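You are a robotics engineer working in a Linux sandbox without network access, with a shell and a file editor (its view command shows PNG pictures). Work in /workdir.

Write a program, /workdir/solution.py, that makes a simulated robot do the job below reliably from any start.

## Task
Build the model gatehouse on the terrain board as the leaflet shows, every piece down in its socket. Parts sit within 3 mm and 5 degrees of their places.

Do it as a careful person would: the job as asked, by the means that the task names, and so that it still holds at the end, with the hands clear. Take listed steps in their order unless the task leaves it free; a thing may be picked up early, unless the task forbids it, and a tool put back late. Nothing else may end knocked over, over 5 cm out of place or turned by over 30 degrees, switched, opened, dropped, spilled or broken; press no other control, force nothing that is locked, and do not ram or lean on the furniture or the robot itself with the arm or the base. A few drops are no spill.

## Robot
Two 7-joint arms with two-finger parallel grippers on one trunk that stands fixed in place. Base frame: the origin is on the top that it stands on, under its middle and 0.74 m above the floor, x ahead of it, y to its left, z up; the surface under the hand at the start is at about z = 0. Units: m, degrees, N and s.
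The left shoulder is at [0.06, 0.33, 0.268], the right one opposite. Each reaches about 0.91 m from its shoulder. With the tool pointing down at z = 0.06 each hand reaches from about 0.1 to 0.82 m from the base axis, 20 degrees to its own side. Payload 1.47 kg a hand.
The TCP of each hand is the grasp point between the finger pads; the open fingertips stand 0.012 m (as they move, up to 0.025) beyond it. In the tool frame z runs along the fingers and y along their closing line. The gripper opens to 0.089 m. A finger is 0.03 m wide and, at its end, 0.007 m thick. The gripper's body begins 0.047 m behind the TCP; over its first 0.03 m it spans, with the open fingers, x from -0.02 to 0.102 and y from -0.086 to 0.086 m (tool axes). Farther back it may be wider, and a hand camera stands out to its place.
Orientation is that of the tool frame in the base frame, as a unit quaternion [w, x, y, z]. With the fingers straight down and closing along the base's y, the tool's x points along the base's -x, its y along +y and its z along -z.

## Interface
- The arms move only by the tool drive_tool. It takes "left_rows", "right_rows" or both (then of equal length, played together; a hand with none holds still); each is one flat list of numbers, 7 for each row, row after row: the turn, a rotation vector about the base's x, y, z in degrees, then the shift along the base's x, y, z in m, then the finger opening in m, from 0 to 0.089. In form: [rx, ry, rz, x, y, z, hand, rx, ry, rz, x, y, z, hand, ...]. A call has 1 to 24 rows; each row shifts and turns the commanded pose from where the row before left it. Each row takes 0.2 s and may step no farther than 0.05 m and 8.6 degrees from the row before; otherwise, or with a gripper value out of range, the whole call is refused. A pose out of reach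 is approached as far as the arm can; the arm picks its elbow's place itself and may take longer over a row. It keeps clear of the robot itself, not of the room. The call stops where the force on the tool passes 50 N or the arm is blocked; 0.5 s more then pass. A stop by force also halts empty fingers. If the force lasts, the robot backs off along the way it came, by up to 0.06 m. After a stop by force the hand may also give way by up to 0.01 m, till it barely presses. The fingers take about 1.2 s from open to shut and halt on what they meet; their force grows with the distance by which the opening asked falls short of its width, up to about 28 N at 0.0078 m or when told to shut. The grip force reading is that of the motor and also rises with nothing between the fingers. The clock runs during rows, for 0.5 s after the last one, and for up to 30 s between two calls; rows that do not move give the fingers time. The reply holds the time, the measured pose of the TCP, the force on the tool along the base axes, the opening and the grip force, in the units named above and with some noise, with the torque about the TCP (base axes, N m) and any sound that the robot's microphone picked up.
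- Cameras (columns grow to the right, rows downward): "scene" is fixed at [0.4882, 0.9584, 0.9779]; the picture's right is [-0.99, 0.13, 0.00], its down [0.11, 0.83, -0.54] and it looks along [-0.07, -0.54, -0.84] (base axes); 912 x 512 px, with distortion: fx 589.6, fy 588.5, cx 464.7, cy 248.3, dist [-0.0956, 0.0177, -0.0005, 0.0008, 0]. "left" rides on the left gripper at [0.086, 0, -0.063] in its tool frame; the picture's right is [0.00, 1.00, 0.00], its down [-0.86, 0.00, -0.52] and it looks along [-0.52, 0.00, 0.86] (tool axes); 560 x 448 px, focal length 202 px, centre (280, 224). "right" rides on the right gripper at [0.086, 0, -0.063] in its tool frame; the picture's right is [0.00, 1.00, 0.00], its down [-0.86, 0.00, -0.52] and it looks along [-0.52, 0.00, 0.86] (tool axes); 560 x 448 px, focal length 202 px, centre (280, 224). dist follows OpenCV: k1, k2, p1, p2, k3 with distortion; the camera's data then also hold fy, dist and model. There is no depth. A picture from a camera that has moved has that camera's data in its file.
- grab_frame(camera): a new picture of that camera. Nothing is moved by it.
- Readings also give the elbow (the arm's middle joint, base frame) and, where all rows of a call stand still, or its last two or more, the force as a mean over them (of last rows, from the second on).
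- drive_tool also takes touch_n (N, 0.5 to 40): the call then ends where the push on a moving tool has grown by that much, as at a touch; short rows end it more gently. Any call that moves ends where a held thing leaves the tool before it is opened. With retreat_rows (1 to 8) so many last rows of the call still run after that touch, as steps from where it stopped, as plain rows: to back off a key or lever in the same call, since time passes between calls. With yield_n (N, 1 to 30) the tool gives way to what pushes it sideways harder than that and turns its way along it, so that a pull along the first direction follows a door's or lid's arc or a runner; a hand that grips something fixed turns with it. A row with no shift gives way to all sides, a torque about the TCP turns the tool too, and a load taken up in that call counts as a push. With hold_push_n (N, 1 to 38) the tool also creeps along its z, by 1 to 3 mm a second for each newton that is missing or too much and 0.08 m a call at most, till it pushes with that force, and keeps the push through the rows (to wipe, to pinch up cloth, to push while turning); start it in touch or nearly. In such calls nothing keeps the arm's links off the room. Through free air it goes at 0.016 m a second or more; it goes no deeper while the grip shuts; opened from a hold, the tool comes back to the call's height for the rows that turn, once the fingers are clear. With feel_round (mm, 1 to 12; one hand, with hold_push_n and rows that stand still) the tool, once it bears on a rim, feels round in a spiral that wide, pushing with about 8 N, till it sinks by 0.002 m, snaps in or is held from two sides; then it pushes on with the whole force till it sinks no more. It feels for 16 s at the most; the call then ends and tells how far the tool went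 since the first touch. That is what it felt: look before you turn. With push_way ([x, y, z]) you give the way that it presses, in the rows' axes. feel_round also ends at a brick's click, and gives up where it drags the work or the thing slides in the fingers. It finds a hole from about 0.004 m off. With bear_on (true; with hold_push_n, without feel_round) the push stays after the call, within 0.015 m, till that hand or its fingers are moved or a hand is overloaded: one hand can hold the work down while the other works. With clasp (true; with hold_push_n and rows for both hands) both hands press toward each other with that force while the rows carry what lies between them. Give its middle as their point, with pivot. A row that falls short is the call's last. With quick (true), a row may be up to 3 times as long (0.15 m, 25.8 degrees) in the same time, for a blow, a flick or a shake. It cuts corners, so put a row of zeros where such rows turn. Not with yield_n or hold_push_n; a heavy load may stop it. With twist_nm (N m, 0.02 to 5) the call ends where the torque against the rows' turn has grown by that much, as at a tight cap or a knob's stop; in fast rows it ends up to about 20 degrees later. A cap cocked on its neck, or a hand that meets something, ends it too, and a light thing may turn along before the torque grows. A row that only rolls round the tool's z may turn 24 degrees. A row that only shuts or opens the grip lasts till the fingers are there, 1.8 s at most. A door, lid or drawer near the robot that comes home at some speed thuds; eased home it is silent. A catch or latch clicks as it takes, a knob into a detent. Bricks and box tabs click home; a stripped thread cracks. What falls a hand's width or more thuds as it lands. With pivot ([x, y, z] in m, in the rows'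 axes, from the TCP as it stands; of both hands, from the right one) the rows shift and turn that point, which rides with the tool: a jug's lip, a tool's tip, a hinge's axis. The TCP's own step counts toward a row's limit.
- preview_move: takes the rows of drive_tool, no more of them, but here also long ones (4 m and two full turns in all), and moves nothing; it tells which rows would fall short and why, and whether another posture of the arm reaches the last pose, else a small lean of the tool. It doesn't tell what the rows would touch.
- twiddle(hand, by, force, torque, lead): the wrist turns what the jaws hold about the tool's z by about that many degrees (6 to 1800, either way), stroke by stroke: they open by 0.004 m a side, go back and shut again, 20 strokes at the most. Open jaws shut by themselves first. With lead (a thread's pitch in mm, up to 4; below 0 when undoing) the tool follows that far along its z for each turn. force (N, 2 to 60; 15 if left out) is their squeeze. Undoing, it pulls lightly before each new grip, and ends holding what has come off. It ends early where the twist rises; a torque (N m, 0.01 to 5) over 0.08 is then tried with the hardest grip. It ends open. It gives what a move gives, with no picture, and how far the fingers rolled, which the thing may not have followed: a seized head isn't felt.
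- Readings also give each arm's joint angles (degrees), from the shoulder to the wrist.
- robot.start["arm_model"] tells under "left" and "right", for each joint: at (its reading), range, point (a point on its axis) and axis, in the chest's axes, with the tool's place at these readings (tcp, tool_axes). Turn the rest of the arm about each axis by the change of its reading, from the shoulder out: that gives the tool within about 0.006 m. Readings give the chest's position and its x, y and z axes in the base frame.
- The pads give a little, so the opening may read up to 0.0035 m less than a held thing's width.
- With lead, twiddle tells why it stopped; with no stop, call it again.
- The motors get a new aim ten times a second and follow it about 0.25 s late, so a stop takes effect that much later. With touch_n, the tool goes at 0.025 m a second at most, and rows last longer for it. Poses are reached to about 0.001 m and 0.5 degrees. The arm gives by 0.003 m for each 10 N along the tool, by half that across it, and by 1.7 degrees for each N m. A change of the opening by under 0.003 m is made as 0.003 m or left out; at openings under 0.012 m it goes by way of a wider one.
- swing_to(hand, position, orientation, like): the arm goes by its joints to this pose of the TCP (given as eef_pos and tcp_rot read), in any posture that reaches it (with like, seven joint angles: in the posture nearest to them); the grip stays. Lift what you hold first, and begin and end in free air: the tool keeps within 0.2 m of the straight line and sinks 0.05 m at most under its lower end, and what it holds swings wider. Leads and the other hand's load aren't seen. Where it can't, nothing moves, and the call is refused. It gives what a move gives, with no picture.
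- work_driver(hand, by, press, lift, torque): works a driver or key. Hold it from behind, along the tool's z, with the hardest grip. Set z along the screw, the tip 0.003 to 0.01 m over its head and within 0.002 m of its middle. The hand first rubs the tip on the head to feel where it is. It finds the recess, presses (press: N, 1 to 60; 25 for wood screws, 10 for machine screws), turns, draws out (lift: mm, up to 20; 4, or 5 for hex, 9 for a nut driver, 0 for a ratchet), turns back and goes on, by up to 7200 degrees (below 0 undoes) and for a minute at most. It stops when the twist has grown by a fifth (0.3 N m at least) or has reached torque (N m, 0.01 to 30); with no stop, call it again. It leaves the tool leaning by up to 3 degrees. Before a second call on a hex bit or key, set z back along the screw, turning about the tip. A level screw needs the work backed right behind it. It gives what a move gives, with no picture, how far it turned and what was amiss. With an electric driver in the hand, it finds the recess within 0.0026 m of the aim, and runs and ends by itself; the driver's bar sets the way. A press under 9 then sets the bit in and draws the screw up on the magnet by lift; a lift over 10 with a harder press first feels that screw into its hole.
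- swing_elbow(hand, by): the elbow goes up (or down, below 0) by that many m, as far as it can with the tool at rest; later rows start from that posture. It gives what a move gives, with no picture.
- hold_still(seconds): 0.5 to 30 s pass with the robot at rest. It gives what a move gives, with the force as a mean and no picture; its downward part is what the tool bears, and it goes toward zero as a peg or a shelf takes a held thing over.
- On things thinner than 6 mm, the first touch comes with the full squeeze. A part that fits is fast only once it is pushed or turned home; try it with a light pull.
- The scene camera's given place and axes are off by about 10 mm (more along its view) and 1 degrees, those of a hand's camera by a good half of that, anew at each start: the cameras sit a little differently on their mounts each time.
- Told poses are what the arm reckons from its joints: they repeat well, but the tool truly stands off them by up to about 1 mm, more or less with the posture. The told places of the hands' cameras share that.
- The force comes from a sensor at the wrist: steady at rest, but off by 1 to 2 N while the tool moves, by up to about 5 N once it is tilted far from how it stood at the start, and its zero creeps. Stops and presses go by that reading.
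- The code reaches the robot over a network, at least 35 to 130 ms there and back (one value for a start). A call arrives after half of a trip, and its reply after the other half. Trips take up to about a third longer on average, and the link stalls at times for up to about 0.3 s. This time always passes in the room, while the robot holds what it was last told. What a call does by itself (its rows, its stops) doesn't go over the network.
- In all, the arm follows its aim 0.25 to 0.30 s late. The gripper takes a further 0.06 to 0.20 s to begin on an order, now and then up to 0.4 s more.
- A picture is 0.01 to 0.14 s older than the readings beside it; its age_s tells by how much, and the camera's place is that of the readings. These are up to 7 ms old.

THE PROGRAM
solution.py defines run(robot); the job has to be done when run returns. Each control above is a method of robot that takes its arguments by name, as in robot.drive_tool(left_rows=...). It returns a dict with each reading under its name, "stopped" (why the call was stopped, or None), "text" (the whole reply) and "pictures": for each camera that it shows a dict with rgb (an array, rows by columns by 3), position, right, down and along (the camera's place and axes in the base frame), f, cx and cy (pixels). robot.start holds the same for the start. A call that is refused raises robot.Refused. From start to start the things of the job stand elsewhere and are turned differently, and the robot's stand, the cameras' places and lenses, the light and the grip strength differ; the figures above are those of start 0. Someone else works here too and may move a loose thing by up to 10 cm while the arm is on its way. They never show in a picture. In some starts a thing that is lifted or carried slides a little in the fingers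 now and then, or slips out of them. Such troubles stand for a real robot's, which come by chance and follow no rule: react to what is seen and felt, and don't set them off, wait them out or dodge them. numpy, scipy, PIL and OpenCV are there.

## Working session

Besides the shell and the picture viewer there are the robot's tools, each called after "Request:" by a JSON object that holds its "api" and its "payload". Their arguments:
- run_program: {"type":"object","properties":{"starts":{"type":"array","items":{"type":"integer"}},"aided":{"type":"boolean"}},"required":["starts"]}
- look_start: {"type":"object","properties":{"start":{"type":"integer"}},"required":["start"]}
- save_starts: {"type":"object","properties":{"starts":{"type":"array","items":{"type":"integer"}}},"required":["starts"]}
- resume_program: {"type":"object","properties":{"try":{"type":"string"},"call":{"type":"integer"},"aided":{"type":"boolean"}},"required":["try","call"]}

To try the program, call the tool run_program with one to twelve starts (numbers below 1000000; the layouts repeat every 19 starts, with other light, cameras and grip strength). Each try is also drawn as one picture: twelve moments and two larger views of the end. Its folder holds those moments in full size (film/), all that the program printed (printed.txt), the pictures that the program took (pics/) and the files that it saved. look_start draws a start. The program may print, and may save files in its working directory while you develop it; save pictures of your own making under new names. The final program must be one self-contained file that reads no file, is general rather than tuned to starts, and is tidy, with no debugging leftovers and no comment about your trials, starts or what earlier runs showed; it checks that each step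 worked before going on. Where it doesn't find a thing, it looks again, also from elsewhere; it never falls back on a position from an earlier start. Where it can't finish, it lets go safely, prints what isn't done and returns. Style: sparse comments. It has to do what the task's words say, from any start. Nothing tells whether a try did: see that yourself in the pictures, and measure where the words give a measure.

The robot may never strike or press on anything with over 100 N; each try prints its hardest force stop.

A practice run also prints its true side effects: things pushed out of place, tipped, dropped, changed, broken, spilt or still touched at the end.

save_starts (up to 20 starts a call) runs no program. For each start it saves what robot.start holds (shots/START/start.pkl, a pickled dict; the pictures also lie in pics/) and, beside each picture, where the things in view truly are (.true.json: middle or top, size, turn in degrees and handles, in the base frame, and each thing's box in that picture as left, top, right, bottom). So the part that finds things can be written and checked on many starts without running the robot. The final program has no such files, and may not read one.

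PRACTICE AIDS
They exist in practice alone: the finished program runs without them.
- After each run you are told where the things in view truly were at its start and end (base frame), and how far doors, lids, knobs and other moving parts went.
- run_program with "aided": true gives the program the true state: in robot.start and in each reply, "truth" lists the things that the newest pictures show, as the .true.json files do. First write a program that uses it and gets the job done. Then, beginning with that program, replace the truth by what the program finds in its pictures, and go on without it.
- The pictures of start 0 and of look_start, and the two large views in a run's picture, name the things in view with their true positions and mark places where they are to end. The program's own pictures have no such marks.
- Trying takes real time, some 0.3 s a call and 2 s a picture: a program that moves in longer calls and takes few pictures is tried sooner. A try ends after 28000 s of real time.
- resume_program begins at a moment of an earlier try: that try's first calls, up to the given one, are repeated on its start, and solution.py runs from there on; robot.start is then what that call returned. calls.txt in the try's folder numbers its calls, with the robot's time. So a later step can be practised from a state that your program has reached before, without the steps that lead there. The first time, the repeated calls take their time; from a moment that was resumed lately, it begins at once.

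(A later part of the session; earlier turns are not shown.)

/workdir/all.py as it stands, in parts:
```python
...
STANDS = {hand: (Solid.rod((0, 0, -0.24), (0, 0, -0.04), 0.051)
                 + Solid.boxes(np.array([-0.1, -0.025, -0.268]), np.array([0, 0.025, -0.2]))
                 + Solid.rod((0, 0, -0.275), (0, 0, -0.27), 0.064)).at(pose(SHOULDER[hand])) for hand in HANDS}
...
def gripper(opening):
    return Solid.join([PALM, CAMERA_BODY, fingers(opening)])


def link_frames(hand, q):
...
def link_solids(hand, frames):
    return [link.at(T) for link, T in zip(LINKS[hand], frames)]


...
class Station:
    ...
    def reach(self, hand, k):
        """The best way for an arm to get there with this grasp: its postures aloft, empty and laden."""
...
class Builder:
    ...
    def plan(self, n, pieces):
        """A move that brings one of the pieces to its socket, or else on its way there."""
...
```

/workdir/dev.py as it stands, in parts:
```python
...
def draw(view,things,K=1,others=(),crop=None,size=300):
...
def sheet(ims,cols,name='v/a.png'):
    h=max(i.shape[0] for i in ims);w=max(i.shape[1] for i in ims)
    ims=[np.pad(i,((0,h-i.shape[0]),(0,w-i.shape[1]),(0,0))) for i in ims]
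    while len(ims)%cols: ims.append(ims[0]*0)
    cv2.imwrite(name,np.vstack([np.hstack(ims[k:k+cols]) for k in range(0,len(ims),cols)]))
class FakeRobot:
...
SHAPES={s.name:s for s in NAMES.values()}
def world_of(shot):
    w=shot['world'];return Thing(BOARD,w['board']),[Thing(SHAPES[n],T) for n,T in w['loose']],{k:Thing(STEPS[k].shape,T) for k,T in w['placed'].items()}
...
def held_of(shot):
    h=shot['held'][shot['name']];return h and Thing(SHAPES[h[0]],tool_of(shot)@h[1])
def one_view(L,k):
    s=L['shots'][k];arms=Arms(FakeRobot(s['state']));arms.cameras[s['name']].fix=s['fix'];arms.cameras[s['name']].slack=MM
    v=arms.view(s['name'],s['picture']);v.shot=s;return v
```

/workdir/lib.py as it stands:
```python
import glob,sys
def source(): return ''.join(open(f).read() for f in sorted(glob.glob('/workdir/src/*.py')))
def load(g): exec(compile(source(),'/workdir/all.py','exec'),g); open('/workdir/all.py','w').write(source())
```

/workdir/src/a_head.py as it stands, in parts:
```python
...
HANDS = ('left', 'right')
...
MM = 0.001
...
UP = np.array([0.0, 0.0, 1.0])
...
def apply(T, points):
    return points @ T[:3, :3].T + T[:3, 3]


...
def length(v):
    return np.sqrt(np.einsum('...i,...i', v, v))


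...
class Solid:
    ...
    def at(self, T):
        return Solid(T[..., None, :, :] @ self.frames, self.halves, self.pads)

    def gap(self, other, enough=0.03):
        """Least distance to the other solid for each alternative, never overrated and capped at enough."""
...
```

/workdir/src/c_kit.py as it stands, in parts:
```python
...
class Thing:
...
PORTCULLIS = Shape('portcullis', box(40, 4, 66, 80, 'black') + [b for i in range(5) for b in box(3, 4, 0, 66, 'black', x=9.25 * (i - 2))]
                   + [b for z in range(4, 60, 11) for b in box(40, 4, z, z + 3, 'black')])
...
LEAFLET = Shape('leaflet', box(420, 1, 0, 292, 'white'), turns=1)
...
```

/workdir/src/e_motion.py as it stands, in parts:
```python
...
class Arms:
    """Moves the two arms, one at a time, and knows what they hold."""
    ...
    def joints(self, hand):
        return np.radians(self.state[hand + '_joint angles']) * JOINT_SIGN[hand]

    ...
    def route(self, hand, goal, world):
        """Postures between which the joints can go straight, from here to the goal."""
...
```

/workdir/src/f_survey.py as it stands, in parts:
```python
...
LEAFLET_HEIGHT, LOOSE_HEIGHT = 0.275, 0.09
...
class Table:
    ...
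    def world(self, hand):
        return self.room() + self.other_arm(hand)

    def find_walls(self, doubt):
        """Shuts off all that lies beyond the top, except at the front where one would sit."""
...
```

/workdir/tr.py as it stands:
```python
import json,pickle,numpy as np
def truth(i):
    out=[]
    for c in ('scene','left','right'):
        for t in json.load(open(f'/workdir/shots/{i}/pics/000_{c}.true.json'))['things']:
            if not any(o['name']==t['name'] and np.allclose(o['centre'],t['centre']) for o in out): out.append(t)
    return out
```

Request:
{"api": "run_program", "payload": {"starts": [1,6], "aided": true}}

```text
start 1: the program ran to its end; ended at 744 s after 469 calls; force stops 0; side effects: none; picture: runs/012_start1/film.png
truly, at the start (base frame, m): grey tower storey middle [0.563, 0.14, 0.029], turned -30.0 degrees; grey tower storey middle [0.146, -0.097, 0.029], turned 174.0 degrees; beige tower storey middle [0.532, 0.237, 0.024], turned -29.0 degrees; beige tower storey middle [0.265, -0.205, 0.024], turned -56.0 degrees; beige tower storey middle [0.047, 0.18, 0.024], turned -46.0 degrees; battlement middle [0.662, 0.256, 0.015], turned 106.0 degrees; yellow banner middle [0.232, 0.383, 0.039], turned 15.0 degrees; red roof middle [0.254, -0.061, 0.029], turned 149.0 degrees; gate arch middle [0.634, 0.485, 0.035], turned -34.0 degrees; portcullis middle [0.512, 0.396, 0.044], turned -113.0 degrees; curtain wall middle [0.471, 0.478, 0.027], turned -122.0 degrees; curtain wall middle [0.375, -0.009, 0.027], turned -27.0 degrees; wooden bridge middle [0.119, 0.025, 0.009], turned -37.0 degrees; treasure chest middle [0.098, 0.08, 0.014], turned 54.0 degrees; gatehouse leaflet middle [0.607, -0.072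, 0.133], turned -145.0 degrees; slotted block middle [0.513, 0.396, 0.012], turned -113.0 degrees
truly, at the end (base frame, m): grey tower storey middle [0.563, 0.14, 0.029], turned -30.0 degrees; grey tower storey middle [0.146, -0.097, 0.029], turned 174.0 degrees; beige tower storey middle [0.532, 0.237, 0.024], turned -29.0 degrees; beige tower storey middle [0.265, -0.205, 0.024], turned -56.0 degrees; beige tower storey middle [0.047, 0.18, 0.024], turned -46.0 degrees; battlement middle [0.662, 0.256, 0.015], turned 106.0 degrees; yellow banner middle [0.232, 0.383, 0.039], turned 15.0 degrees; red roof middle [0.254, -0.061, 0.029], turned 149.0 degrees; gate arch middle [0.322, 0.173, 0.05], turned -135.0 degrees; portcullis middle [0.528, 0.447, 0.035], turned 66.0 degrees; curtain wall middle [0.322, 0.078, 0.041], turned -135.0 degrees; curtain wall middle [0.418, 0.173, 0.041], turned 45.0 degrees; wooden bridge middle [0.119, 0.025, 0.009], turned -37.0 degrees; treasure chest middle [0.375, 0.12, 0.028], turned 45.0 degrees; terrain board middle [0.329, 0.166, 0.011], turned -135.0 degrees; slotted block middle [0.512, 0.396, 0.012], turned -112.0 degrees
Trouble: the portcullis does not go into its socket.
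Trouble: the portcullis is not where it was.
Trouble: the fingers did not close on the portcullis as they should.
Trouble: the fingers did not close on the portcullis as they should.
Trouble: the fingers did not close on the portcullis as they should.
Trouble: the fingers did not close on the portcullis as they should.
Trouble: the portcullis is not where it was.
Trouble: there is no way to take the portcullis.
Trouble: there is no way to take the portcullis.
Trouble: there is no way to take the portcullis.
Traceback (most recent call last):
  File "solution.py", line 1727, in run
    b.build(); b.table.make_way()
    ~~~~~~~^^
  File "solution.py", line 1613, in build
    raise Trouble('too many attempts came to nothing')
<run_path>.Trouble: too many attempts came to nothing

rim hits 10 slides 0 placed 4 views 117 calls 354 time 743.9 real 716 cpu 161

start 6: the program ran to its end; ended at 1069 s after 609 calls; force stops 0; side effects: none; picture: runs/012_start6/film.png
truly, at the start (base frame, m): grey tower storey middle [0.149, 0.203, 0.029], turned 99.0 degrees; grey tower storey middle [0.5, -0.178, 0.029], turned -24.0 degrees; beige tower storey middle [0.422, 0.41, 0.024], turned -3.0 degrees; beige tower storey middle [0.092, -0.145, 0.024], turned -6.0 degrees; beige tower storey middle [0.106, -0.064, 0.024], turned -65.0 degrees; battlement middle [0.383, 0.286, 0.015], turned 42.0 degrees; yellow banner middle [0.278, 0.376, 0.039], turned -151.0 degrees; red roof middle [0.51, -0.341, 0.029], turned 49.0 degrees; gate arch middle [0.347, 0.499, 0.035], turned -96.0 degrees; portcullis middle [0.208, 0.3, 0.044], turned -56.0 degrees; curtain wall middle [0.503, 0.149, 0.027], turned -160.0 degrees; curtain wall middle [0.35, -0.35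, 0.027], turned -81.0 degrees; wooden bridge middle [0.485, -0.037, 0.009], turned -9.0 degrees; treasure chest middle [0.355, -0.211, 0.014], turned -33.0 degrees; gatehouse leaflet middle [0.667, -0.021, 0.133], turned -91.0 degrees; terrain board middle [0.315, 0.05, 0.011], turned -90.0 degrees
truly, at the end (base frame, m): grey tower storey middle [0.149, 0.203, 0.029], turned 99.0 degrees; grey tower storey middle [0.5, -0.178, 0.029], turned -24.0 degrees; beige tower storey middle [0.422, 0.41, 0.024], turned -3.0 degrees; beige tower storey middle [0.092, -0.145, 0.024], turned -6.0 degrees; beige tower storey middle [0.106, -0.064, 0.024], turned -65.0 degrees; battlement middle [0.383, 0.286, 0.015], turned 42.0 degrees; yellow banner middle [0.278, 0.376, 0.039], turned -151.0 degrees; red roof middle [0.51, -0.341, 0.029], turned 49.0 degrees; gate arch middle [0.305, 0.05, 0.05], turned -90.0 degrees; portcullis middle [0.169, 0.355, 0.032], turned 125.0 degrees; curtain wall middle [0.374, 0.118, 0.041], turned -90.0 degrees; curtain wall middle [0.373, -0.018, 0.041], turned 90.0 degrees; wooden bridge middle [0.485, -0.037, 0.009], turned -9.0 degrees; treasure chest middle [0.38, 0.05, 0.028], turned 90.0 degrees; terrain board middle [0.315, 0.05, 0.011], turned -90.0 degrees; gatehouse leaflet middle [0.667, -0.021, 0.133], turned -91.0 degrees
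Trouble: the curtain wall slipped out of the fingers.
Trouble: the curtain wall slipped out of the fingers.
Trouble: the robot refused a move (it found no way there; nothing moved).
Trouble: the robot refused a move (it found no way there; nothing moved).
Trouble: the robot refused a move (it found no way there; nothing moved).
Trouble: the curtain wall slipped out of the fingers.
Trouble: the curtain wall slipped out of the fingers.
Trouble: the robot refused a move (rows must be a list of 7 to 168 entries).
Trouble: the fingers did not close on the portcullis as they should.
Trouble: the fingers did not close on the portcullis as they should.
Trouble: the fingers did not close on the portcullis as they should.
Trouble: the fingers did not close on the portcullis as they should.
Trouble: the robot refused a move (it found no way there; nothing moved).
Trouble: the robot refused a move (it found no way there; nothing moved).
Trouble: the robot refused a move (it found no way there; nothing moved).
Trouble: the robot refused a move (it found no way there; nothing moved).
Trouble: the robot refused a move (it found no way there; nothing moved).
Traceback (most recent call last):
  File "solution.py", line 1727, in run
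    b.build(); b.table.make_way()
    ~~~~~~~^^
  File "solution.py", line 1613, in build
    raise Trouble('too many attempts came to nothing')
<run_path>.Trouble: too many attempts came to nothing

rim hits 0 slides 4 placed 4 views 134 calls 477 time 1069.1 real 1260 cpu 512
```

```bash
cd /workdir && sed -n '/^STEP 0/,$p' runs/012_start1/notes.txt | grep -v picture | cut -c1-200 | head -90
```

```text
STEP 0 chest t=196 right cost 1.5 at [0.1, 0.08, 0.01] grasp [0.0, 0.0, 50.7] z [0.0, 0.0, -1.0] final True
  sees chest True [-1.0, -0.0, -0.0] -2.0 0.68
  drive [-0.5, 0.0, -70.0] miss [0.1, 0.2, 0.0] [0.1, 0.3, 0.0] F [-0.3, 0.1, 0.2] w 88.8 
  sees chest True [0.1, 0.4, 0.0] 0.3 0.7
  drive [0.0, 0.3, -20.0] miss [0.2, -0.1, 0.0] [0.1, 0.3, -0.3] F [-0.5, 0.3, -0.2] w 38.0 
  drive [0.0, 0.0, 110.0] miss [-0.2, -0.3, -0.4] [-0.0, -0.0, -0.1] F [-0.2, 0.1, -0.4] w 22.0 
  held kept [-0.1, 0.2, -0.7] [-0.0, 0.3, 0.0] ev [0.75, 0.86] true-fit [-0.4, -0.6, 0.1]
  model moved [0.1, -0.1, 0.0] 0.1 rest [0.0, -0.0, -0.2] [0.0, 0.0, 0.0] ev 0.85
  drive [-0.3, -0.0, -87.5] miss [-0.2, -0.1, -0.4] [-0.3, -0.1, -0.1] F [-0.2, 0.0, -0.1] w 22.0 
  held kept [-0.1, 0.2, -0.9] [-0.0, 0.2, 0.0] ev [0.69, 0.9] true-fit [-0.5, -1.0, 0.8]
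  model moved [-0.0, -0.0, 0.0] -0.0 rest [0.0, -0.0, 0.5] [0.0, 0.0, -0.0] ev 0.87
  drive [0.0, -0.1, -14.5] miss [-0.1, 0.3, 3.3] [-0.3, -0.2, -0.1] F [-0.4, -0.3, 0.4] w 22.0 STOP 11 (right hand):  changed by as much as was asked; the commanded pose now lies on the row's line, as
  held kept [-0.1, 0.1, -0.9] [0.0, 0.2, -0.0] ev [0.67, 0.87] true-fit [-0.3, -0.9, 0.8]
  model moved [-0.2, 0.0, 0.0] -0.0 rest [-0.0, 0.0, 0.6] [0.0, 0.0, -0.0] ev 0.87
  drive [0.1, 0.0, 69.8] miss [0.0, -0.3, -0.2] [0.3, 0.4, -0.0] F [-0.3, -0.1, -0.3] w 30.0 
  model moved [-0.0, -0.1, 0.0] -0.0 rest [0.0, -0.0, 0.3] [-0.1, -0.1, 0.0] ev 0.86
  seated [0] of [0] merits [np.float64(0.7)]
STEP 1 curtain wall t=251 right cost 0.7 at [0.37, -0.01, 0.03] grasp [0.0, 0.0, 42.6] z [0.0, 0.0, -1.0] final True
  sees curtain wall True [-0.1, 0.3, 0.0] 0.3 0.88
  drive [-0.5, 0.4, -40.0] miss [-0.4, 0.8, 0.1] [-0.0, 0.3, -0.0] F [-0.4, -0.1, -0.1] w 88.4 
  sees curtain wall True [-0.0, 0.1, -0.0] 0.1 0.86
  drive [0.4, -0.7, -54.7] miss [0.1, 0.8, 0.4] [-0.0, 0.3, -0.1] F [-0.3, -0.1, -0.1] w 34.0 
  drive [0.0, 0.0, 110.0] miss [0.2, -0.1, 0.0] [0.2, -0.0, 0.0] F [-0.4, -0.2, -0.6] w 16.0 
  held kept [0.0, 0.2, -0.4] [0.0, -0.2, 0.0] ev [0.82, 0.9] true-fit [-0.1, 0.3, -0.1]
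  model moved [0.1, 0.0, 0.0] 0.0 rest [0.0, 0.0, 0.6] [-0.0, 0.0, -0.0] ev 0.86
  drive [-0.5, 0.8, -86.2] miss [-0.3, -0.3, 0.3] [-0.1, -0.0, -0.0] F [-0.5, 0.2, -0.4] w 16.0 
  held kept [0.1, 0.1, -0.2] [0.0, -0.3, 0.0] ev [0.79, 0.9] true-fit [-0.4, -0.1, 0.2]
  model moved [-0.4, 0.3, 0.0] -0.0 rest [-0.0, -0.0, 0.7] [-0.1, 0.1, -0.0] ev 0.91
  drive [0.0, 0.7, -15.4] miss [-0.2, 0.2, 2.1] [-0.1, -0.1, 0.0] F [-0.2, -0.1, 0.3] w 16.0 STOP 10 (right hand):  changed by as much as was asked; the commanded pose now lies on the row's line, as f
  held kept [0.1, 0.1, -0.6] [-0.0, -0.1, 0.0] ev [0.74, 0.9] true-fit [-0.6, 0.2, 0.3]
  model moved [0.2, -0.1, 0.0] 0.0 rest [0.0, 0.0, 0.7] [-0.1, 0.1, -0.0] ev 0.92
  drive [0.2, -0.2, 84.5] miss [0.5, -0.0, 0.2] [0.1, -0.0, -0.0] F [-0.3, -0.1, -0.1] w 24.0 
  model moved [0.1, -0.0, 0.0] 0.0 rest [0.0, 0.0, 0.4] [-0.0, 0.1, 0.0] ev 0.85
  seated [1] of [1] merits [np.float64(0.74)]
STEP 2 curtain wall t=290 left cost 1.1 at [0.47, 0.48, 0.03] grasp [0.0, 0.0, 42.6] z [0.0, 0.0, -1.0] final True
  sees curtain wall True [-0.1, -0.3, 0.0] -0.0 0.86
  drive [0.8, -0.6, -40.0] miss [0.7, 0.5, -0.0] [0.1, 0.2, 0.1] F [0.3, -0.3, 0.0] w 88.8 
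  sees curtain wall True [0.1, 0.1, 0.0] -0.0 0.78
  drive [-0.3, -0.2, -55.0] miss [0.5, 0.2, 0.1] [0.1, 0.1, 0.1] F [0.2, 0.0, 0.1] w 34.0 
  drive [0.0, 0.0, 110.0] miss [-0.3, -0.5, -0.1] [0.0, 0.0, 0.0] F [0.2, -0.2, -0.6] w 16.0 
  held kept [0.0, 0.4, 0.6] [0.1, -0.2, 0.0] ev [0.79, 0.85] true-fit [-1.3, -0.4, 0.0]
  model moved [0.5, -0.0, 0.0] -0.1 rest [0.0, 0.0, -0.3] [0.1, -0.1, 0.0] ev 0.82
  drive [0.8, 0.1, -87.3] miss [0.7, 0.3, -0.3] [0.0, 0.1, 0.0] F [0.3, -0.1, -0.2] w 16.0 
  held kept [-0.0, 0.3, 0.5] [0.1, 0.2, 0.0] ev [0.81, 0.82] true-fit [-1.2, 0.3, -0.4]
  model moved [-0.5, 0.4, 0.0] -0.0 rest [-0.0, 0.0, -0.1] [0.1, 0.0, 0.0] ev 0.74
  drive [-1.1, -0.2, -14.7] miss [0.2, -0.0, 4.5] [-0.4, -0.3, 0.2] F [1.6, -1.5, -1.0] w 16.0 STOP 10 (left hand):  changed by as much as was asked; the commanded pose now lies on the row's line, as 
  held kept [-0.0, 0.5, 0.5] [0.0, 0.2, 0.0] ev [0.74, 0.8] true-fit [-0.9, -0.6, -1.0]
  model moved [0.3, -0.2, 0.0] 0.1 rest [0.0, -0.0, -0.0] [0.1, 0.1, -0.0] ev 0.76
  drive [0.4, -0.2, 74.5] miss [-0.6, 0.3, 0.8] [0.2, 0.2, -0.0] F [0.3, -0.1, -0.4] w 24.0 
  model moved [-0.1, -0.2, 0.0] -0.1 rest [-0.0, 0.0, -0.1] [-0.0, -0.1, 0.0] ev 0.86
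  seated [2] of [2] merits [np.float64(0.8)]
STEP 3 gate arch t=333 left cost 1.0 at [0.63, 0.48, 0.03] grasp [0.0, 0.0, 70.7] z [0.0, 0.0, -1.0] final True
  sees gate arch True [0.4, 0.7, 0.0] -0.1 0.61
  drive [0.8, 2.1, -29.6] miss [0.4, 0.6, -0.2] [-0.1, 0.0, -0.0] F [0.3, 0.0, 0.0] w 88.8 
  sees gate arch True [-0.2, -0.7, -0.0] -0.3 0.67
  drive [-0.6, -0.9, -42.2] miss [0.2, -0.3, 0.3] [-0.1, 0.0, 0.3] F [0.2, -0.1, -0.1] w 39.6 
  drive [0.0, 0.0, 110.0] miss [-0.3, -0.1, 0.1] [0.0, 0.1, -0.0] F [0.3, 0.0, -0.6] w 22.0 
  held kept [-0.0, -0.0, 0.8] [-0.0, 0.1, 0.0] ev [0.74, 0.87] true-fit [0.1, -0.3, -0.9]
  model moved [-0.2, 0.2, 0.0] -0.0 rest [-0.0, 0.0, -0.2] [-0.2, -0.2, -0.0] ev 0.82
  drive [-0.6, -0.2, -85.9] miss [0.1, 0.1, 0.8] [-0.1, -0.0, -0.1] F [0.1, 0.0, -0.3] w 22.0 
  held kept [-0.0, 0.1, 0.8] [-0.1, 0.2, -0.0] ev [0.74, 0.86] true-fit [-0.5, -0.7, -0.4]
  model moved [-0.5, 0.0, 0.0] 0.1 rest [-0.0, 0.0, -0.2] [-0.2, -0.2, -0.0] ev 0.89
  drive [-0.5, -0.2, -15.4] miss [0.6, -0.1, 9.8] [-0.2, 0.1, -0.1] F [-0.1, -0.2, 0.1] w 22.0 STOP 7 (left hand):  changed by as much as was asked; the commanded pose now lies on the row's line, as f
  held kept [0.0, 0.4, 0.8] [-0.1, 0.0, 0.1] ev [0.76, 0.86] true-fit [-0.5, -0.7, -1.0]
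  model moved [-0.1, 0.1, 0.0] -0.0 rest [-0.0, 0.0, -0.2] [-0.1, -0.2, -0.0] ev 0.87
  RIM lower -0.2
  drive [0.0, 0.0, 5.0] miss [0.0, 0.2, 0.0] [0.0, -0.0, -0.1] F [0.4, -0.1, -0.5] w 22.0 
  held kept [0.0, 0.4, 0.8] [-0.0, 0.0, 0.1] ev [0.77, 0.87] true-fit [-0.5, -0.9, -0.9]
  model moved [-0.0, 0.2, 0.0] 0.0 rest [-0.0, 0.0, -0.2] [-0.1, -0.2, 0.0] ev 0.88
  drive [-0.4, 0.1, -15.0] miss [-0.4, -0.6, 4.1] [0.3, -0.3, 0.3] F [-0.1, -0.1, 0.4] w 22.0 STOP 11 (left hand):  changed by as much as was asked; the commanded pose now lies on the row's line, as f
  held kept [0.0, 0.2, 0.7] [-0.0, -0.1, 0.0] ev [0.76, 0.86] true-fit [-0.2, -0.2, -0.7]
  model moved [0.1, -0.2, 0.0] -0.0 rest [0.0, -0.0, -0.1] [-0.2, -0.2, -0.0] ev 0.86
  drive [-0.2, -0.2, 51.5] miss [-0.1, 0.3, 0.3] [-0.1, -0.1, -0.0] F [0.4, -0.1, -0.4] w 30.0 
  model moved [0.2, 0.1, 0.0] -0.0 rest [0.0, -0.0, -0.2] [-0.1, -0.2, 0.0] ev 0.83
  seated [] of [3] merits [np.float64(0.61)]
  model moved [0.4, -0.6, 0.0] 0.0 rest [0.0, -0.0, -0.3] [-0.1, -0.2, -0.0] ev 0.81
  model moved [0.0, -0.0, 0.0] -0.0 rest [0.0, -0.0, -0.4] [-0.1, -0.2, 0.0] ev 0.81
  seated [1, 2] of [0, 1, 2, 3] merits [np.float64(0.48), np.float64(0.73), np.float64(0.73), np.float64(0.61)]
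  model moved [0.5, 0.4, 0.0] -0.0 rest [0.0, 0.0, -0.1] [-0.0, 0.1, -0.0] ev 0.85
  model moved [-0.0, -0.0, 0.0] -0.0 rest [-0.0, -0.0, -0.1] [-0.0, 0.1, 0.0] ev 0.85
  seated [0, 3] of [0, 3] merits [np.float64(0.55), np.float64(0.68)]
  done inspect
STEP 4 portcullis t=384 left cost 1.3 at [0.51, 0.4, 0.04] grasp [0.0, 0.0, 90.0] z [0.0, 0.0, -1.0] final True
  sees portcullis True [1.0, 5.6, 0.0] 2.5 0.8
  drive [0.8, 5.5, -10.2] miss [0.2, -0.5, -0.2] [-0.1, 0.1, -0.1] F [0.5, -0.1, -0.1] w 88.8 
  sees portcullis True [0.0, -0.1, 0.0] 0.6 0.59
  drive [0.0, 0.3, -32.2] miss [0.6, 0.1, 0.6] [-0.1, 0.1, -0.4] F [0.5, -0.1, 0.2] w 22.0 
  drive [0.0, 0.0, 110.0] miss [-0.6, -0.2, 0.3] [0.0, 0.0, 0.0] F [0.3, -0.1, -0.2] w 4.0 
  held kept [0.0, 0.5, 0.0] [0.1, 0.0, 0.0] ev [0.78, 0.9] true-fit [5.6, -0.4, -0.4]
  model moved [-0.8, -0.1, 0.0] 0.0 rest [-0.0, 0.0, -0.3] [0.1, 0.1, 0.0] ev 0.82
```

```bash
cd /workdir && sed -i 's/ changed by as much as was asked.*//' runs/012_start*/notes.txt; sed -n '/^STEP 4/,$p' runs/012_start1/notes.txt | grep -v "model moved" | cut -c1-150 | head -32; echo; sed -n '/^STEP 0/,$p' runs/012_start6/notes.txt | grep -v -e picture -e "model moved" -e "held kept" -e "drive.*[0-9] $" | cut -c1-220 | head -90
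```

```text
STEP 4 portcullis t=384 left cost 1.3 at [0.51, 0.4, 0.04] grasp [0.0, 0.0, 90.0] z [0.0, 0.0, -1.0] final True
  picture 57 left
  sees portcullis True [1.0, 5.6, 0.0] 2.5 0.8
  drive [0.8, 5.5, -10.2] miss [0.2, -0.5, -0.2] [-0.1, 0.1, -0.1] F [0.5, -0.1, -0.1] w 88.8 
  picture 58 left
  sees portcullis True [0.0, -0.1, 0.0] 0.6 0.59
  drive [0.0, 0.3, -32.2] miss [0.6, 0.1, 0.6] [-0.1, 0.1, -0.4] F [0.5, -0.1, 0.2] w 22.0 
  drive [0.0, 0.0, 110.0] miss [-0.6, -0.2, 0.3] [0.0, 0.0, 0.0] F [0.3, -0.1, -0.2] w 4.0 
  picture 59 left
  held kept [0.0, 0.5, 0.0] [0.1, 0.0, 0.0] ev [0.78, 0.9] true-fit [5.6, -0.4, -0.4]
  drive [-1.1, -0.2, -23.9] miss [-0.4, -0.3, 0.0] [-0.0, -0.2, 0.1] F [0.3, -0.1, 0.1] w 4.0 
  picture 60 left
  held kept [-0.0, 0.5, 0.1] [-0.0, 0.1, 0.0] ev [0.86, 0.92] true-fit [5.8, -0.4, -0.3]
  drive [0.6, 0.2, -67.9] miss [0.5, 0.1, 64.8] [0.3, -0.0, -0.1] F [0.5, -0.1, 0.4] w 4.0 STOP 4 (left hand): 
  picture 61 left
  held kept [-0.0, 0.3, 0.1] [0.1, 0.0, 0.0] ev [0.86, 0.93] true-fit [6.2, -0.3, -0.3]
  RIM lower 2.1
  drive [0.0, 0.0, 5.0] miss [-0.4, 0.3, 0.1] [0.0, 0.0, 0.0] F [0.6, 0.1, -0.1] w 4.0 
  picture 62 left
  held kept [-0.0, 0.7, 0.1] [0.0, 0.0, 0.1] ev [0.87, 0.92] true-fit [7.4, -0.4, -2.4]
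  drive [0.3, 0.7, -67.7] miss [-0.1, -0.1, 62.7] [-0.4, 0.1, 0.4] F [0.3, 0.0, 0.4] w 4.0 STOP 4 (left hand): 
  picture 63 left
  held kept [-0.0, 0.3, -0.0] [0.1, 0.1, 0.0] ev [0.86, 0.93] true-fit [7.3, -0.1, -2.4]
  RIM lower 0.1
  drive [0.0, 0.0, 5.0] miss [-0.4, 0.4, 0.1] [-0.0, -0.0, -0.4] F [0.3, 0.0, -0.2] w 4.0 
  picture 64 left
  held kept [-0.0, 0.9, 0.0] [0.0, 0.1, 0.1] ev [0.86, 0.91] true-fit [7.4, -0.3, -2.5]
  drive [0.5, 0.0, -67.9] miss [0.2, 0.4, 62.7] [0.4, 0.0, -0.2] F [0.2, 0.0, 0.6] w 4.0 STOP 4 (left hand): 
  picture 65 left
  held kept [-0.0, 0.6, -0.1] [0.1, 0.1, 0.0] ev [0.86, 0.93] true-fit [6.9, -0.7, -2.5]
  RIM lower -0.2
  drive [0.0, 0.0, 5.0] miss [0.2, -0.4, 0.5] [0.0, 0.0, 0.0] F [0.4, -0.1, -0.1] w 4.0 

STEP 0 chest t=177 right cost 1.0 at [0.36, -0.21, 0.01] grasp [0.0, 0.0, 38.7] z [0.0, 0.0, -1.0] final True
  sees chest True [-0.6, 0.0, 0.0] 0.3 0.67
  sees chest True [-0.1, 0.2, 0.0] 0.1 0.68
  drive [0.0, 0.3, -12.6] miss [0.4, 0.5, 1.1] [-0.3, -0.2, -0.2] F [-0.1, 0.6, 0.8] w 22.1 STOP 9 (right hand): 
  seated [0] of [0] merits [np.float64(0.73)]
STEP 1 curtain wall t=237 right cost 0.8 at [0.5, 0.15, 0.03] grasp [0.0, 0.0, 42.6] z [0.0, 0.0, -1.0] final True
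  sees curtain wall True [0.1, 0.3, 0.0] -0.2 0.89
  sees curtain wall True [-0.3, -0.2, 0.0] 0.1 0.88
  !call drive_tool the curtain wall slipped out of the fingers
! take Dropped the curtain wall slipped out of the fingers
  FOUND curtain wall [0.502, 0.142, 0.027] up [0.0, 0.0, 1.0]
  seated [] of [0] merits [np.float64(0.55)]
  seated [0] of [0] merits [np.float64(0.68)]
  done inspect
STEP 1 curtain wall t=275 right cost 0.8 at [0.5, 0.14, 0.03] grasp [0.0, 0.0, 42.6] z [0.0, 0.0, -1.0] final True
  sees curtain wall True [0.1, -0.2, -0.0] -0.2 0.88
  sees curtain wall True [-0.3, 0.1, 0.0] 0.2 0.88
  !call swing_to the curtain wall slipped out of the fingers
  swing stopped stopped (right hand): the held thing left the tool; the commanded pose is now the measured one
! place Dropped the curtain wall slipped out of the fingers
  FOUND curtain wall [0.372, 0.118, 0.049] up [0.0, 0.0, 1.0]
  seated [] of [0] merits [np.float64(0.63)]
  seated [0] of [0] merits [np.float64(0.69)]
  done inspect
STEP 1 curtain wall t=316 right cost 3.5 at [0.35, -0.35, 0.03] grasp [-0.0, -5.8, 62.1] z [0.0, 0.87, -0.5] final False
  sees curtain wall True [0.3, -0.2, 0.0] -0.6 0.86
  sees curtain wall True [0.1, 0.2, 0.0] 0.4 0.85
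  drive [0.0, 0.3, -33.0] miss [0.3, 0.2, 10.7] [0.0, -0.2, -0.1] F [0.5, 0.1, 1.0] w 16.1 STOP 15 (right hand): 
  sees curtain wall True [-1.3, -0.1, 0.0] -0.5 0.83
  done set_down
STEP 1 curtain wall t=393 left cost 3.1 at [0.53, 0.28, 0.04] grasp [-0.0, -5.8, 47.3] z [0.0, 0.71, -0.71] final False
  sees curtain wall True [1.0, -0.1, 0.0] 0.4 0.63
  sees curtain wall True [-0.1, -0.0, 0.0] 0.1 0.64
  !call swing_to the robot refused a move (it found no way there; nothing moved)
! set_down Trouble the robot refused a move (it found no way there; nothing moved)
  !call swing_to the robot refused a move (it found no way there; nothing moved)
! set_down Trouble the robot refused a move (it found no way there; nothing moved)
! put_aside Trouble the robot refused a move (it found no way there; nothing moved)
  !call swing_to the robot refused a move (it found no way there; nothing moved)
! set_down Trouble the robot refused a move (it found no way there; nothing moved)
! put_aside Trouble the robot refused a move (it found no way there; nothing moved)
  !call swing_to the curtain wall slipped out of the fingers
  swing stopped stopped (left hand): the held thing left the tool; the commanded pose is now the measured one
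! set_down Dropped the curtain wall slipped out of the fingers
! put_aside Dropped the curtain wall slipped out of the fingers
  FOUND curtain wall [0.791, 0.532, 0.008] up [-1.0, 0.0, 0.0]
  seated [] of [0] merits [np.float64(0.52)]
  seated [0] of [0] merits [np.float64(0.51)]
  done inspect
STEP 1 curtain wall t=476 right cost 1.0 at [0.37, 0.12, 0.05] grasp [0.0, 0.0, 34.6] z [0.0, 0.0, -1.0] final False
  sees curtain wall True [-3.2, -0.5, 0.0] -0.7 0.54
  sees curtain wall True [0.2, 0.2, 0.0] -0.7 0.53
  held SLID [-3.8, 0.3, 19.8] [-0.0, 20.2, 0.1] ev [0.53, 0.89] true-fit [3.8, -0.7, -12.3]
  held SLID [-3.1, 0.2, -1.4] [0.0, 13.8, 0.0] ev [0.69, 0.86] true-fit [1.3, -0.8, -10.3]
  drive [1.1, -0.9, -36.0] miss [-0.2, 0.6, 15.7] [-0.0, -0.1, -0.2] F [1.2, 0.4, 0.6] w 16.1 STOP 14 (right hand): 
  sees curtain wall True [6.8, -5.9, 0.0] -0.3 0.82
  done set_down
STEP 1 curtain wall t=551 right cost 0.8 at [0.13, 0.07, 0.03] grasp [0.0, 0.0, 42.6] z [0.0, 0.0, -1.0] final True
  sees curtain wall True [0.0, 0.2, 0.0] -0.1 0.88
  sees curtain wall True [-0.3, 0.2, 0.0] 0.0 0.83
  drive [-0.4, -0.2, -15.2] miss [0.1, 0.4, 5.5] [0.1, 0.1, -0.0] F [-0.1, 0.5, 0.7] w 16.1 STOP 11 (right hand): 
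  seated [1] of [1] merits [np.float64(0.83)]
STEP 2 curtain wall t=595 left cost 6.6 at [0.79, 0.53, 0.01] grasp [-17.0, 0.0, 8.9] z [0.97, 0.0, 0.26] final False
  sees curtain wall True [0.9, 0.5, 0.0] -0.0 0.77
  sees curtain wall True [0.6, 0.2, 0.0] 0.2 0.7
  !call drive_tool the curtain wall slipped out of the fingers
! set_down Dropped the curtain wall slipped out of the fingers
  FOUND curtain wall [0.531, 0.311, 0.008] up [-1.0, 0.0, 0.0]
  seated [1] of [0, 1] merits [np.float64(0.56), np.float64(0.68)]
  seated [0] of [0] merits [np.float64(0.53)]
  done inspect
STEP 2 curtain wall t=666 left cost 3.3 at [0.53, 0.31, 0.01] grasp [-16.8, 0.0, 36.7] z [0.5, 0.0, -0.87] final True
  sees curtain wall True [-0.2, 0.6, 0.0] -0.4 0.71
  sees curtain wall True [0.3, 0.2, 0.0] 0.0 0.82
  drive [-0.2, 1.1, -15.6] miss [0.1, -0.4, 2.5] [-0.1, -0.1, 0.2] F [0.0, 0.0, 0.0] w 74.1 STOP 12 (left hand): 
  seated [2] of [2] merits [np.float64(0.75)]
STEP 3 gate arch t=711 left cost 0.9 at [0.35, 0.5, 0.03] grasp [0.0, 0.0, 70.7] z [0.0, 0.0, -1.0] final True
  sees gate arch True [0.9, 0.3, 0.0] 0.2 0.66
  sees gate arch True [0.0, -0.1, 0.0] -0.3 0.64
  drive [-0.1, 0.1, -15.7] miss [0.4, -0.6, 3.8] [0.0, -0.2, 0.1] F [-0.7, 0.0, -0.1] w 22.1 STOP 11 (left hand): 
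  seated [] of [3] merits [np.float64(0.46)]
  seated [1, 2] of [0, 1, 2, 3] merits [np.float64(0.48), np.float64(0.7), np.float64(0.65), np.float64(0.58)]
  seated [3] of [0, 3] merits [np.float64(0.5), np.float64(0.64)]
  seated [0] of [0] merits [np.float64(0.47)]
  done inspect
STEP 4 portcullis t=765 left cost 2.2 at [0.21, 0.3, 0.04] grasp [-2.3, 0.0, 93.1] z [0.26, 0.0, -0.97] final True
  sees portcullis True [-0.5, -1.4, 0.0] 1.8 0.85
  sees portcullis True [0.0, 0.1, -0.0] 0.2 0.85
  held SLID [5.4, -0.2, 22.3] [0.0, 2.7, 0.0] ev [0.78, 0.81] true-fit [-9.6, 0.4, -17.0]
  held SLID [22.0, -0.3, 18.3] [0.1, -24.1, 0.1] ev [0.92, 0.91]
```

```bash
cd /workdir && export OMP_NUM_THREADS=1 && cat > t23.py <<'EOF'
from dev import *
import sys
L=pickle.load(open(sys.argv[1]+'/log.pkl','rb'))
ims=[]
for k in map(int,sys.argv[2:]):
    v=one_view(L,k);s=L['shots'][k];b,loose,placed=world_of(s)
    h=Thing(held_of(s).shape,s['held_fit']) if 'held_fit' in s else None
    T=[x for x in [h,*placed.values(),*loose] if x]
    c=h or min(T,key=lambda t:length(t.middle-apply(v.tool,0.06*UP)))
    ims.append(draw(v,T,crop=c,size=420))
sheet(ims,3)
EOF
sed -n '/^STEP 4/,$p' runs/012_start1/notes.txt | grep picture | head -5
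```

```text
  picture 57 left
  picture 58 left
  picture 59 left
  picture 60 left
  picture 61 left
```

```bash
cd /workdir && export OMP_NUM_THREADS=1 && python3 t23.py runs/012_start1 58 59 60
```

```text
(no output)
```

View /workdir/v/a.png

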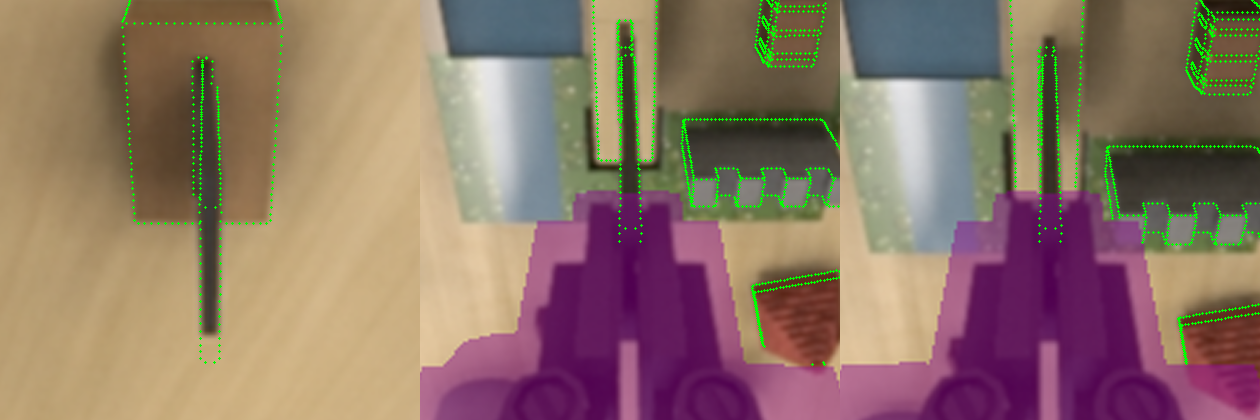

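```bash
cd /workdir && export OMP_NUM_THREADS=1 && grep -n -B3 "held SLID" runs/012_start6/notes.txt | grep -e picture -e SLID | cut -c1-120; grep -n -i -e refus runs/012_start6/calls.txt | head -5; sed -n 1,3p runs/012_start6/calls.txt | cut -c1-300; grep -n "left the tool" runs/012_start6/calls.txt | cut -c1-200; ls runs/012_start6 runs/012_start6/film | head -40
```

```text
159-  picture 61 right
160:  held SLID [-3.8, 0.3, 19.8] [-0.0, 20.2, 0.1] ev [0.53, 0.89] true-fit [3.8, -0.7, -12.3]
162-  picture 62 right
163:  held SLID [-3.1, 0.2, -1.4] [0.0, 13.8, 0.0] ev [0.69, 0.86] true-fit [1.3, -0.8, -10.3]
283-  picture 93 left
284:  held SLID [5.4, -0.2, 22.3] [0.0, 2.7, 0.0] ev [0.78, 0.81] true-fit [-9.6, 0.4, -17.0]
287-  picture 94 left
288:  held SLID [22.0, -0.3, 18.3] [0.1, -24.1, 0.1] ev [0.92, 0.91]
1 0.8 s drive_tool
2 2.1 s swing_to
3 3.3 s hold_still
runs/012_start6:
calls.txt
film
film.png
log.pkl
notes.txt
pics
printed.txt
solution.py

runs/012_start6/film:
00_0s.png
01_34s.png
02_69s.png
03_107s.png
04_152s.png
05_232s.png
06_291s.png
07_447s.png
08_640s.png
09_787s.png
10_921s.png
11_1069s.png
```

View /workdir/runs/012_start6/film.png

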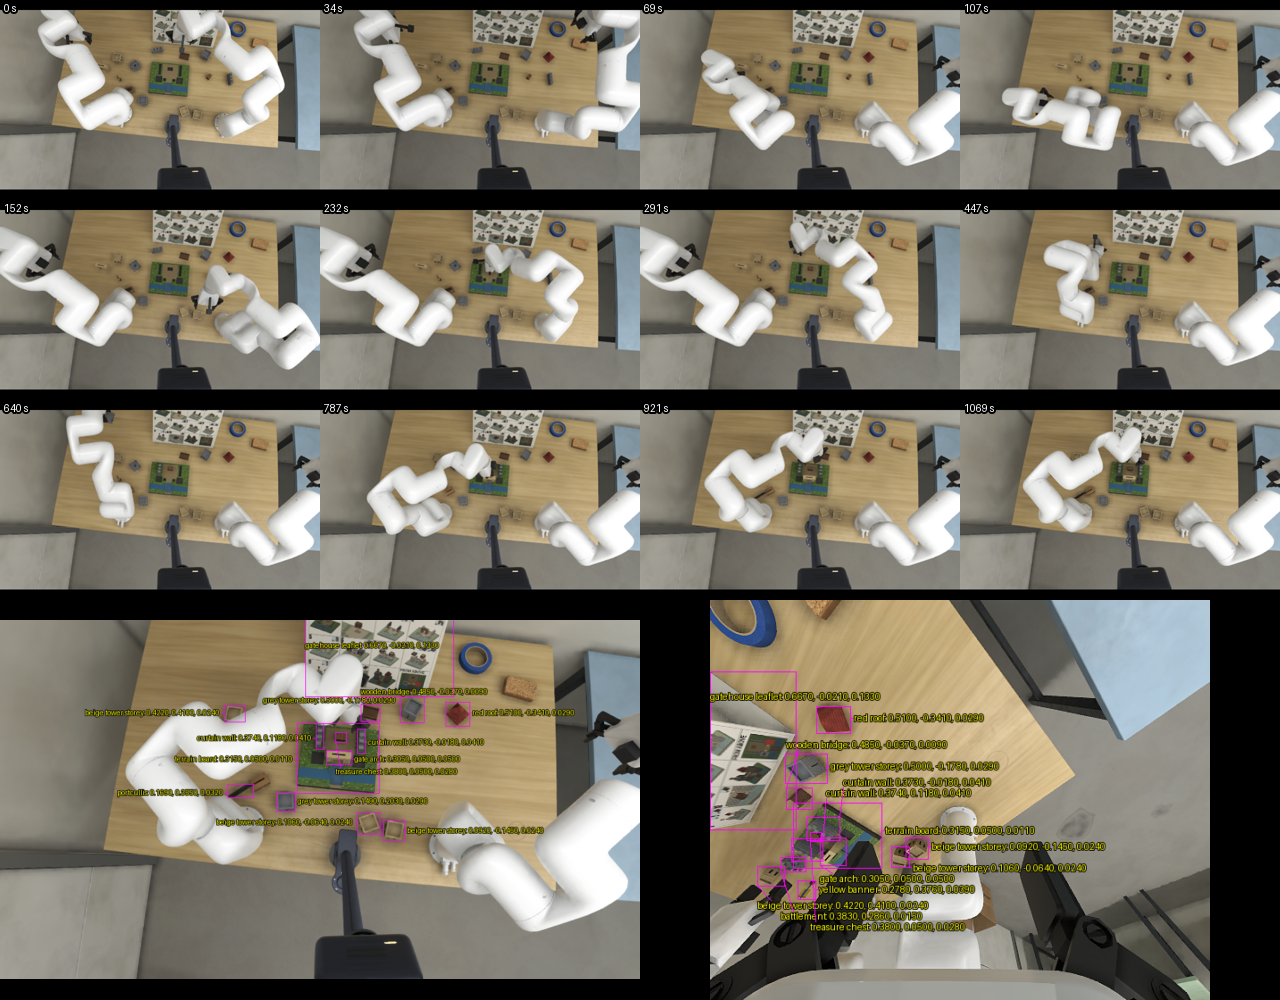

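```bash
cd /workdir && export OMP_NUM_THREADS=1 && sed -n '283,$p' runs/012_start6/notes.txt | grep -v -e "model moved" | cut -c1-170 | head -30; tail -22 runs/012_start6/notes.txt | cut -c1-170; python3 t23.py runs/012_start6 61 62 93
```

```text
  picture 93 left
  held SLID [5.4, -0.2, 22.3] [0.0, 2.7, 0.0] ev [0.78, 0.81] true-fit [-9.6, 0.4, -17.0]
  drive [-0.6, 1.7, -1.1] miss [0.1, -0.1, -0.0] [0.1, -0.2, -0.1] F [-0.3, 0.1, -0.7] w 3.9 
  picture 94 left
  held SLID [22.0, -0.3, 18.3] [0.1, -24.1, 0.1] ev [0.92, 0.91]
  drive [0.0, 0.0, 15.7] miss [-0.4, -0.1, 0.3] [-0.1, 0.1, -0.2] F [-0.4, -0.1, -0.8] w 3.9 
  picture 95 left
  held kept [-0.0, -0.2, -0.1] [-0.1, -0.0, 0.2] ev [0.94, 0.87]
  drive [0.0, 0.0, 0.2] miss [0.0, 0.0, -0.1] [0.0, 0.0, 0.0] F [-0.5, 0.0, -0.8] w 3.9 
  picture 96 left
  held kept [0.0, -0.2, 0.0] [-0.1, -0.0, 0.3] ev [0.94, 0.87]
  !call drive_tool the robot refused a move (rows must be a list of 7 to 168 entries)
! place Trouble the robot refused a move (rows must be a list of 7 to 168 entries)
  drive [0.0, 0.0, 30.0] miss [0.3, 0.6, 0.7] [0.0, 0.0, 0.0] F [-0.3, 0.1, -0.8] w 3.9 
  picture 97 left
  held kept [0.0, 0.3, 0.2] [-0.2, 0.1, 0.0] ev [0.94, 0.95]
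  drive [-12.6, 18.7, -46.8] miss [0.3, -0.6, 0.3] [0.0, -0.1, -0.0] F [-0.4, 0.1, -0.5] w 3.9 
  picture 98 left
  held kept [0.0, -0.1, -0.0] [0.0, -0.0, -0.0] ev [0.63, 0.95]
  drive [-0.6, 0.2, -33.8] miss [0.9, -0.4, 1.6] [-0.1, 0.1, 0.0] F [-0.3, 0.1, -0.8] w 3.9 
  drive [-1.5, 2.3, 34.2] miss [-0.4, 0.5, 0.1] [0.0, 0.0, 0.0] F [-0.3, 0.2, -0.7] w 12.0 
  picture 99 left
  sees portcullis True [-8.0, 9.3, 0.0] 3.1 0.67
  done set_down
  done put_aside
  picture 100 left
  seated [1, 2] of [0, 1, 2, 3] merits [np.float64(0.41), np.float64(0.64), np.float64(0.65), np.float64(0.57)]
  picture 101 left
  seated [3] of [0, 3] merits [np.float64(0.48), np.float64(0.64)]
  picture 102 left
  model moved [-0.0, 0.1, 0.0] -0.0 rest [-0.0, 0.0, 0.0] [-0.3, -0.1, 0.0] ev 0.87
  seated [0, 3] of [0, 3] merits [np.float64(0.49), np.float64(0.68)]
  done inspect
STEP 4 portcullis t=1048 left cost 4.1 at [0.18, 0.34, 0.04] grasp [11.8, 0.0, 94.7] z [0.5, 0.0, -0.87] final True
  !call swing_to the robot refused a move (it found no way there; nothing moved)
! take Trouble the robot refused a move (it found no way there; nothing moved)
  picture 131 left
  model moved [-0.2, -0.4, 0.0] 0.0 rest [0.0, -0.0, -0.2] [0.0, 0.1, -0.0] ev 0.79
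  model moved [-0.0, -0.0, 0.0] 0.0 rest [-0.0, 0.0, -0.2] [0.0, 0.1, 0.0] ev 0.79
  seated [1, 2] of [0, 1, 2, 3] merits [np.float64(0.48), np.float64(0.65), np.float64(0.62), np.float64(0.58)]
  picture 132 left
  model moved [0.4, 0.3, 0.0] 0.1 rest [0.0, -0.0, 0.2] [0.2, 0.2, 0.0] ev 0.89
  model moved [-0.0, 0.0, 0.0] -0.0 rest [-0.0, 0.0, 0.2] [0.2, 0.2, -0.0] ev 0.89
  seated [3] of [0, 3] merits [np.float64(0.48), np.float64(0.66)]
  picture 133 left
  model moved [0.1, -0.3, 0.0] -0.1 rest [0.0, -0.0, 0.0] [-0.3, -0.2, -0.0] ev 0.87
  model moved [-0.0, -0.0, 0.0] -0.0 rest [0.0, -0.0, 0.0] [-0.3, -0.2, -0.0] ev 0.87
  seated [0] of [0] merits [np.float64(0.52)]
  done inspect
STEP 4 portcullis t=1066 left cost 4.1 at [0.18, 0.34, 0.04] grasp [11.8, 0.0, 94.7] z [0.5, 0.0, -0.87] final True
  !call swing_to the robot refused a move (it found no way there; nothing moved)
! take Trouble the robot refused a move (it found no way there; nothing moved)
```

View /workdir/v/a.png

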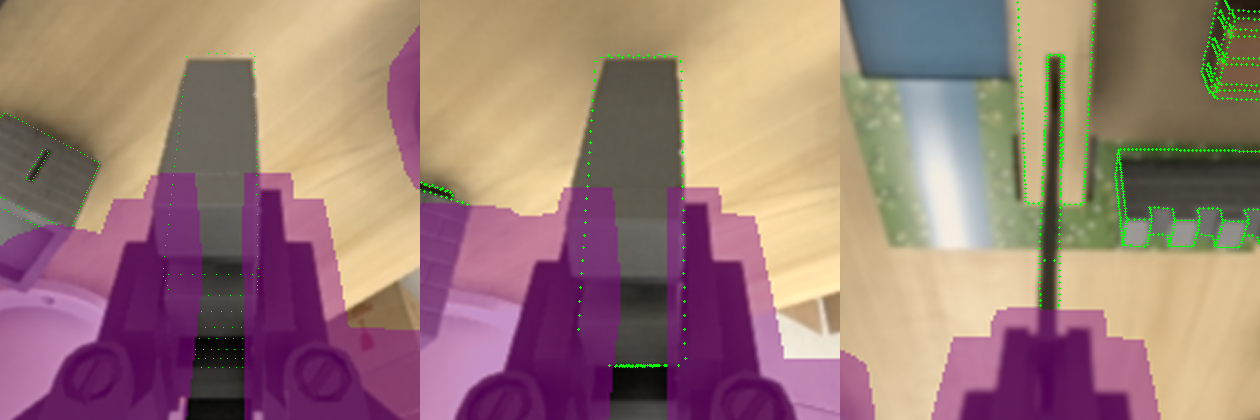

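```bash
cd /workdir && export OMP_NUM_THREADS=1 && cat >> dev.py <<'EOF'
def builder_at(L,k):
    s=L['shots'][k];arms=Arms(FakeRobot(dict(L['shots'][0]['state'],pictures={x['name']:x['picture'] for x in L['shots'][:2]})))
    b=Builder(arms.robot);t=b.table;a=b.arms;a.state=s['state']
    for h in HANDS: a.cameras[h].fix=L['fix'][h];a.cameras[h].slack=MM
    t.board,t.loose,t.placed=world_of(s);t.leaflet=Thing(LEAFLET,L['leaflet']);t.rests=L['rests'];t.unseen_height=LOOSE_HEIGHT;t.active=s['name']
    global find_top
    old=find_top;find_top=lambda *a:(L['top'],L['half']);t.find_walls(.005);find_top=old
    for h in HANDS: a.held[h]=s['held'][h] and Thing(SHAPES[s['held'][h][0]],s['held'][h][1].copy())
    return b
EOF
cat > t24.py <<'EOF'
from dev import *
L=pickle.load(open('runs/012_start6/log.pkl','rb'))
b=builder_at(L,133);t=b.table
m,f=b.plan(4,[x for x in t.loose if x.shape is PORTCULLIS])
q=m.source.reach(m.hand,m.take).empty
print(m.hand,np.degrees(b.arms.joints('left')).round(),np.degrees(q).round())
r=b.arms.route('left',q,t.world('left'));print(np.degrees(r).round())
Q=np.linspace(b.arms.joints('left'),r[0],9);F=link_frames('left',Q);links=link_solids('left',F);tool=gripper(np.array(.089)).at(F[-1])
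print(F[-1][:,:3,3].round(2))
for i,l in enumerate(links+[tool]):
    print(i,[ (np.round(1000*l.gap(o,.1)).astype(int).tolist()) for o in ([STANDS['left']] if i>1 else [])+links[:max(i-1,0)]])
EOF
python3 t24.py; grep -n "refused" -A1 runs/012_start6/printed.txt | head -3; sed -n '595,610p' runs/012_start6/calls.txt
```

```text
left [-38. -10.  -3. 128.  -1.  62. -11.] [-25. -45.  -2. 168.  12.  84.  24.]
[[-25. -45.  -2. 168.  12.  84.  24.]]
[[0.37 0.05 0.22]
 [0.35 0.09 0.22]
 [0.33 0.13 0.21]
 [0.31 0.17 0.2 ]
 [0.29 0.2  0.19]
 [0.27 0.23 0.18]
 [0.24 0.27 0.17]
 [0.22 0.3  0.15]
 [0.19 0.32 0.14]]
0 []
1 []
2 [[100, 100, 100, 100, 100, 100, 100, 100, 100], [100, 100, 100, 100, 100, 100, 100, 100, 100]]
3 [[100, 100, 100, 100, 100, 100, 100, 100, 100], [100, 100, 100, 100, 100, 100, 100, 100, 100], [28, 28, 28, 28, 28, 28, 28, 28, 28]]
4 [[100, 100, 100, 100, 100, 100, 100, 100, 100], [100, 100, 100, 100, 100, 100, 100, 100, 100], [100, 100, 100, 100, 100, 100, 100, 100, 88], [100, 100, 100, 100, 100, 100, 100, 100, 100]]
5 [[100, 100, 100, 100, 100, 100, 100, 100, 100], [100, 100, 100, 100, 100, 100, 100, 100, 100], [100, 100, 100, 100, 100, 100, 100, 100, 100], [100, 100, 100, 100, 100, 100, 100, 100, 100], [98, 98, 98, 98, 98, 98, 98, 98, 98]]
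6 [[100, 100, 100, 100, 100, 100, 100, 67, 30], [100, 100, 100, 100, 100, 100, 100, 81, 54], [100, 100, 100, 100, 100, 100, 100, 96, 71], [100, 100, 100, 100, 100, 100, 100, 100, 100], [100, 100, 100, 100, 100, 100, 100, 100, 100], [43, 44, 45, 47, 49, 51, 53, 54, 56]]
3:Trouble: the robot refused a move (it found no way there; nothing moved).
4:Trouble: the robot refused a move (it found no way there; nothing moved).
5:Trouble: the robot refused a move (it found no way there; nothing moved).
595 1059.8 s grab_frame
596 1062.6 s swing_to
597 1065.1 s swing_to
598 1066.2 s hold_still
599 1066.4 s grab_frame
600 1069.1 s drive_tool
```

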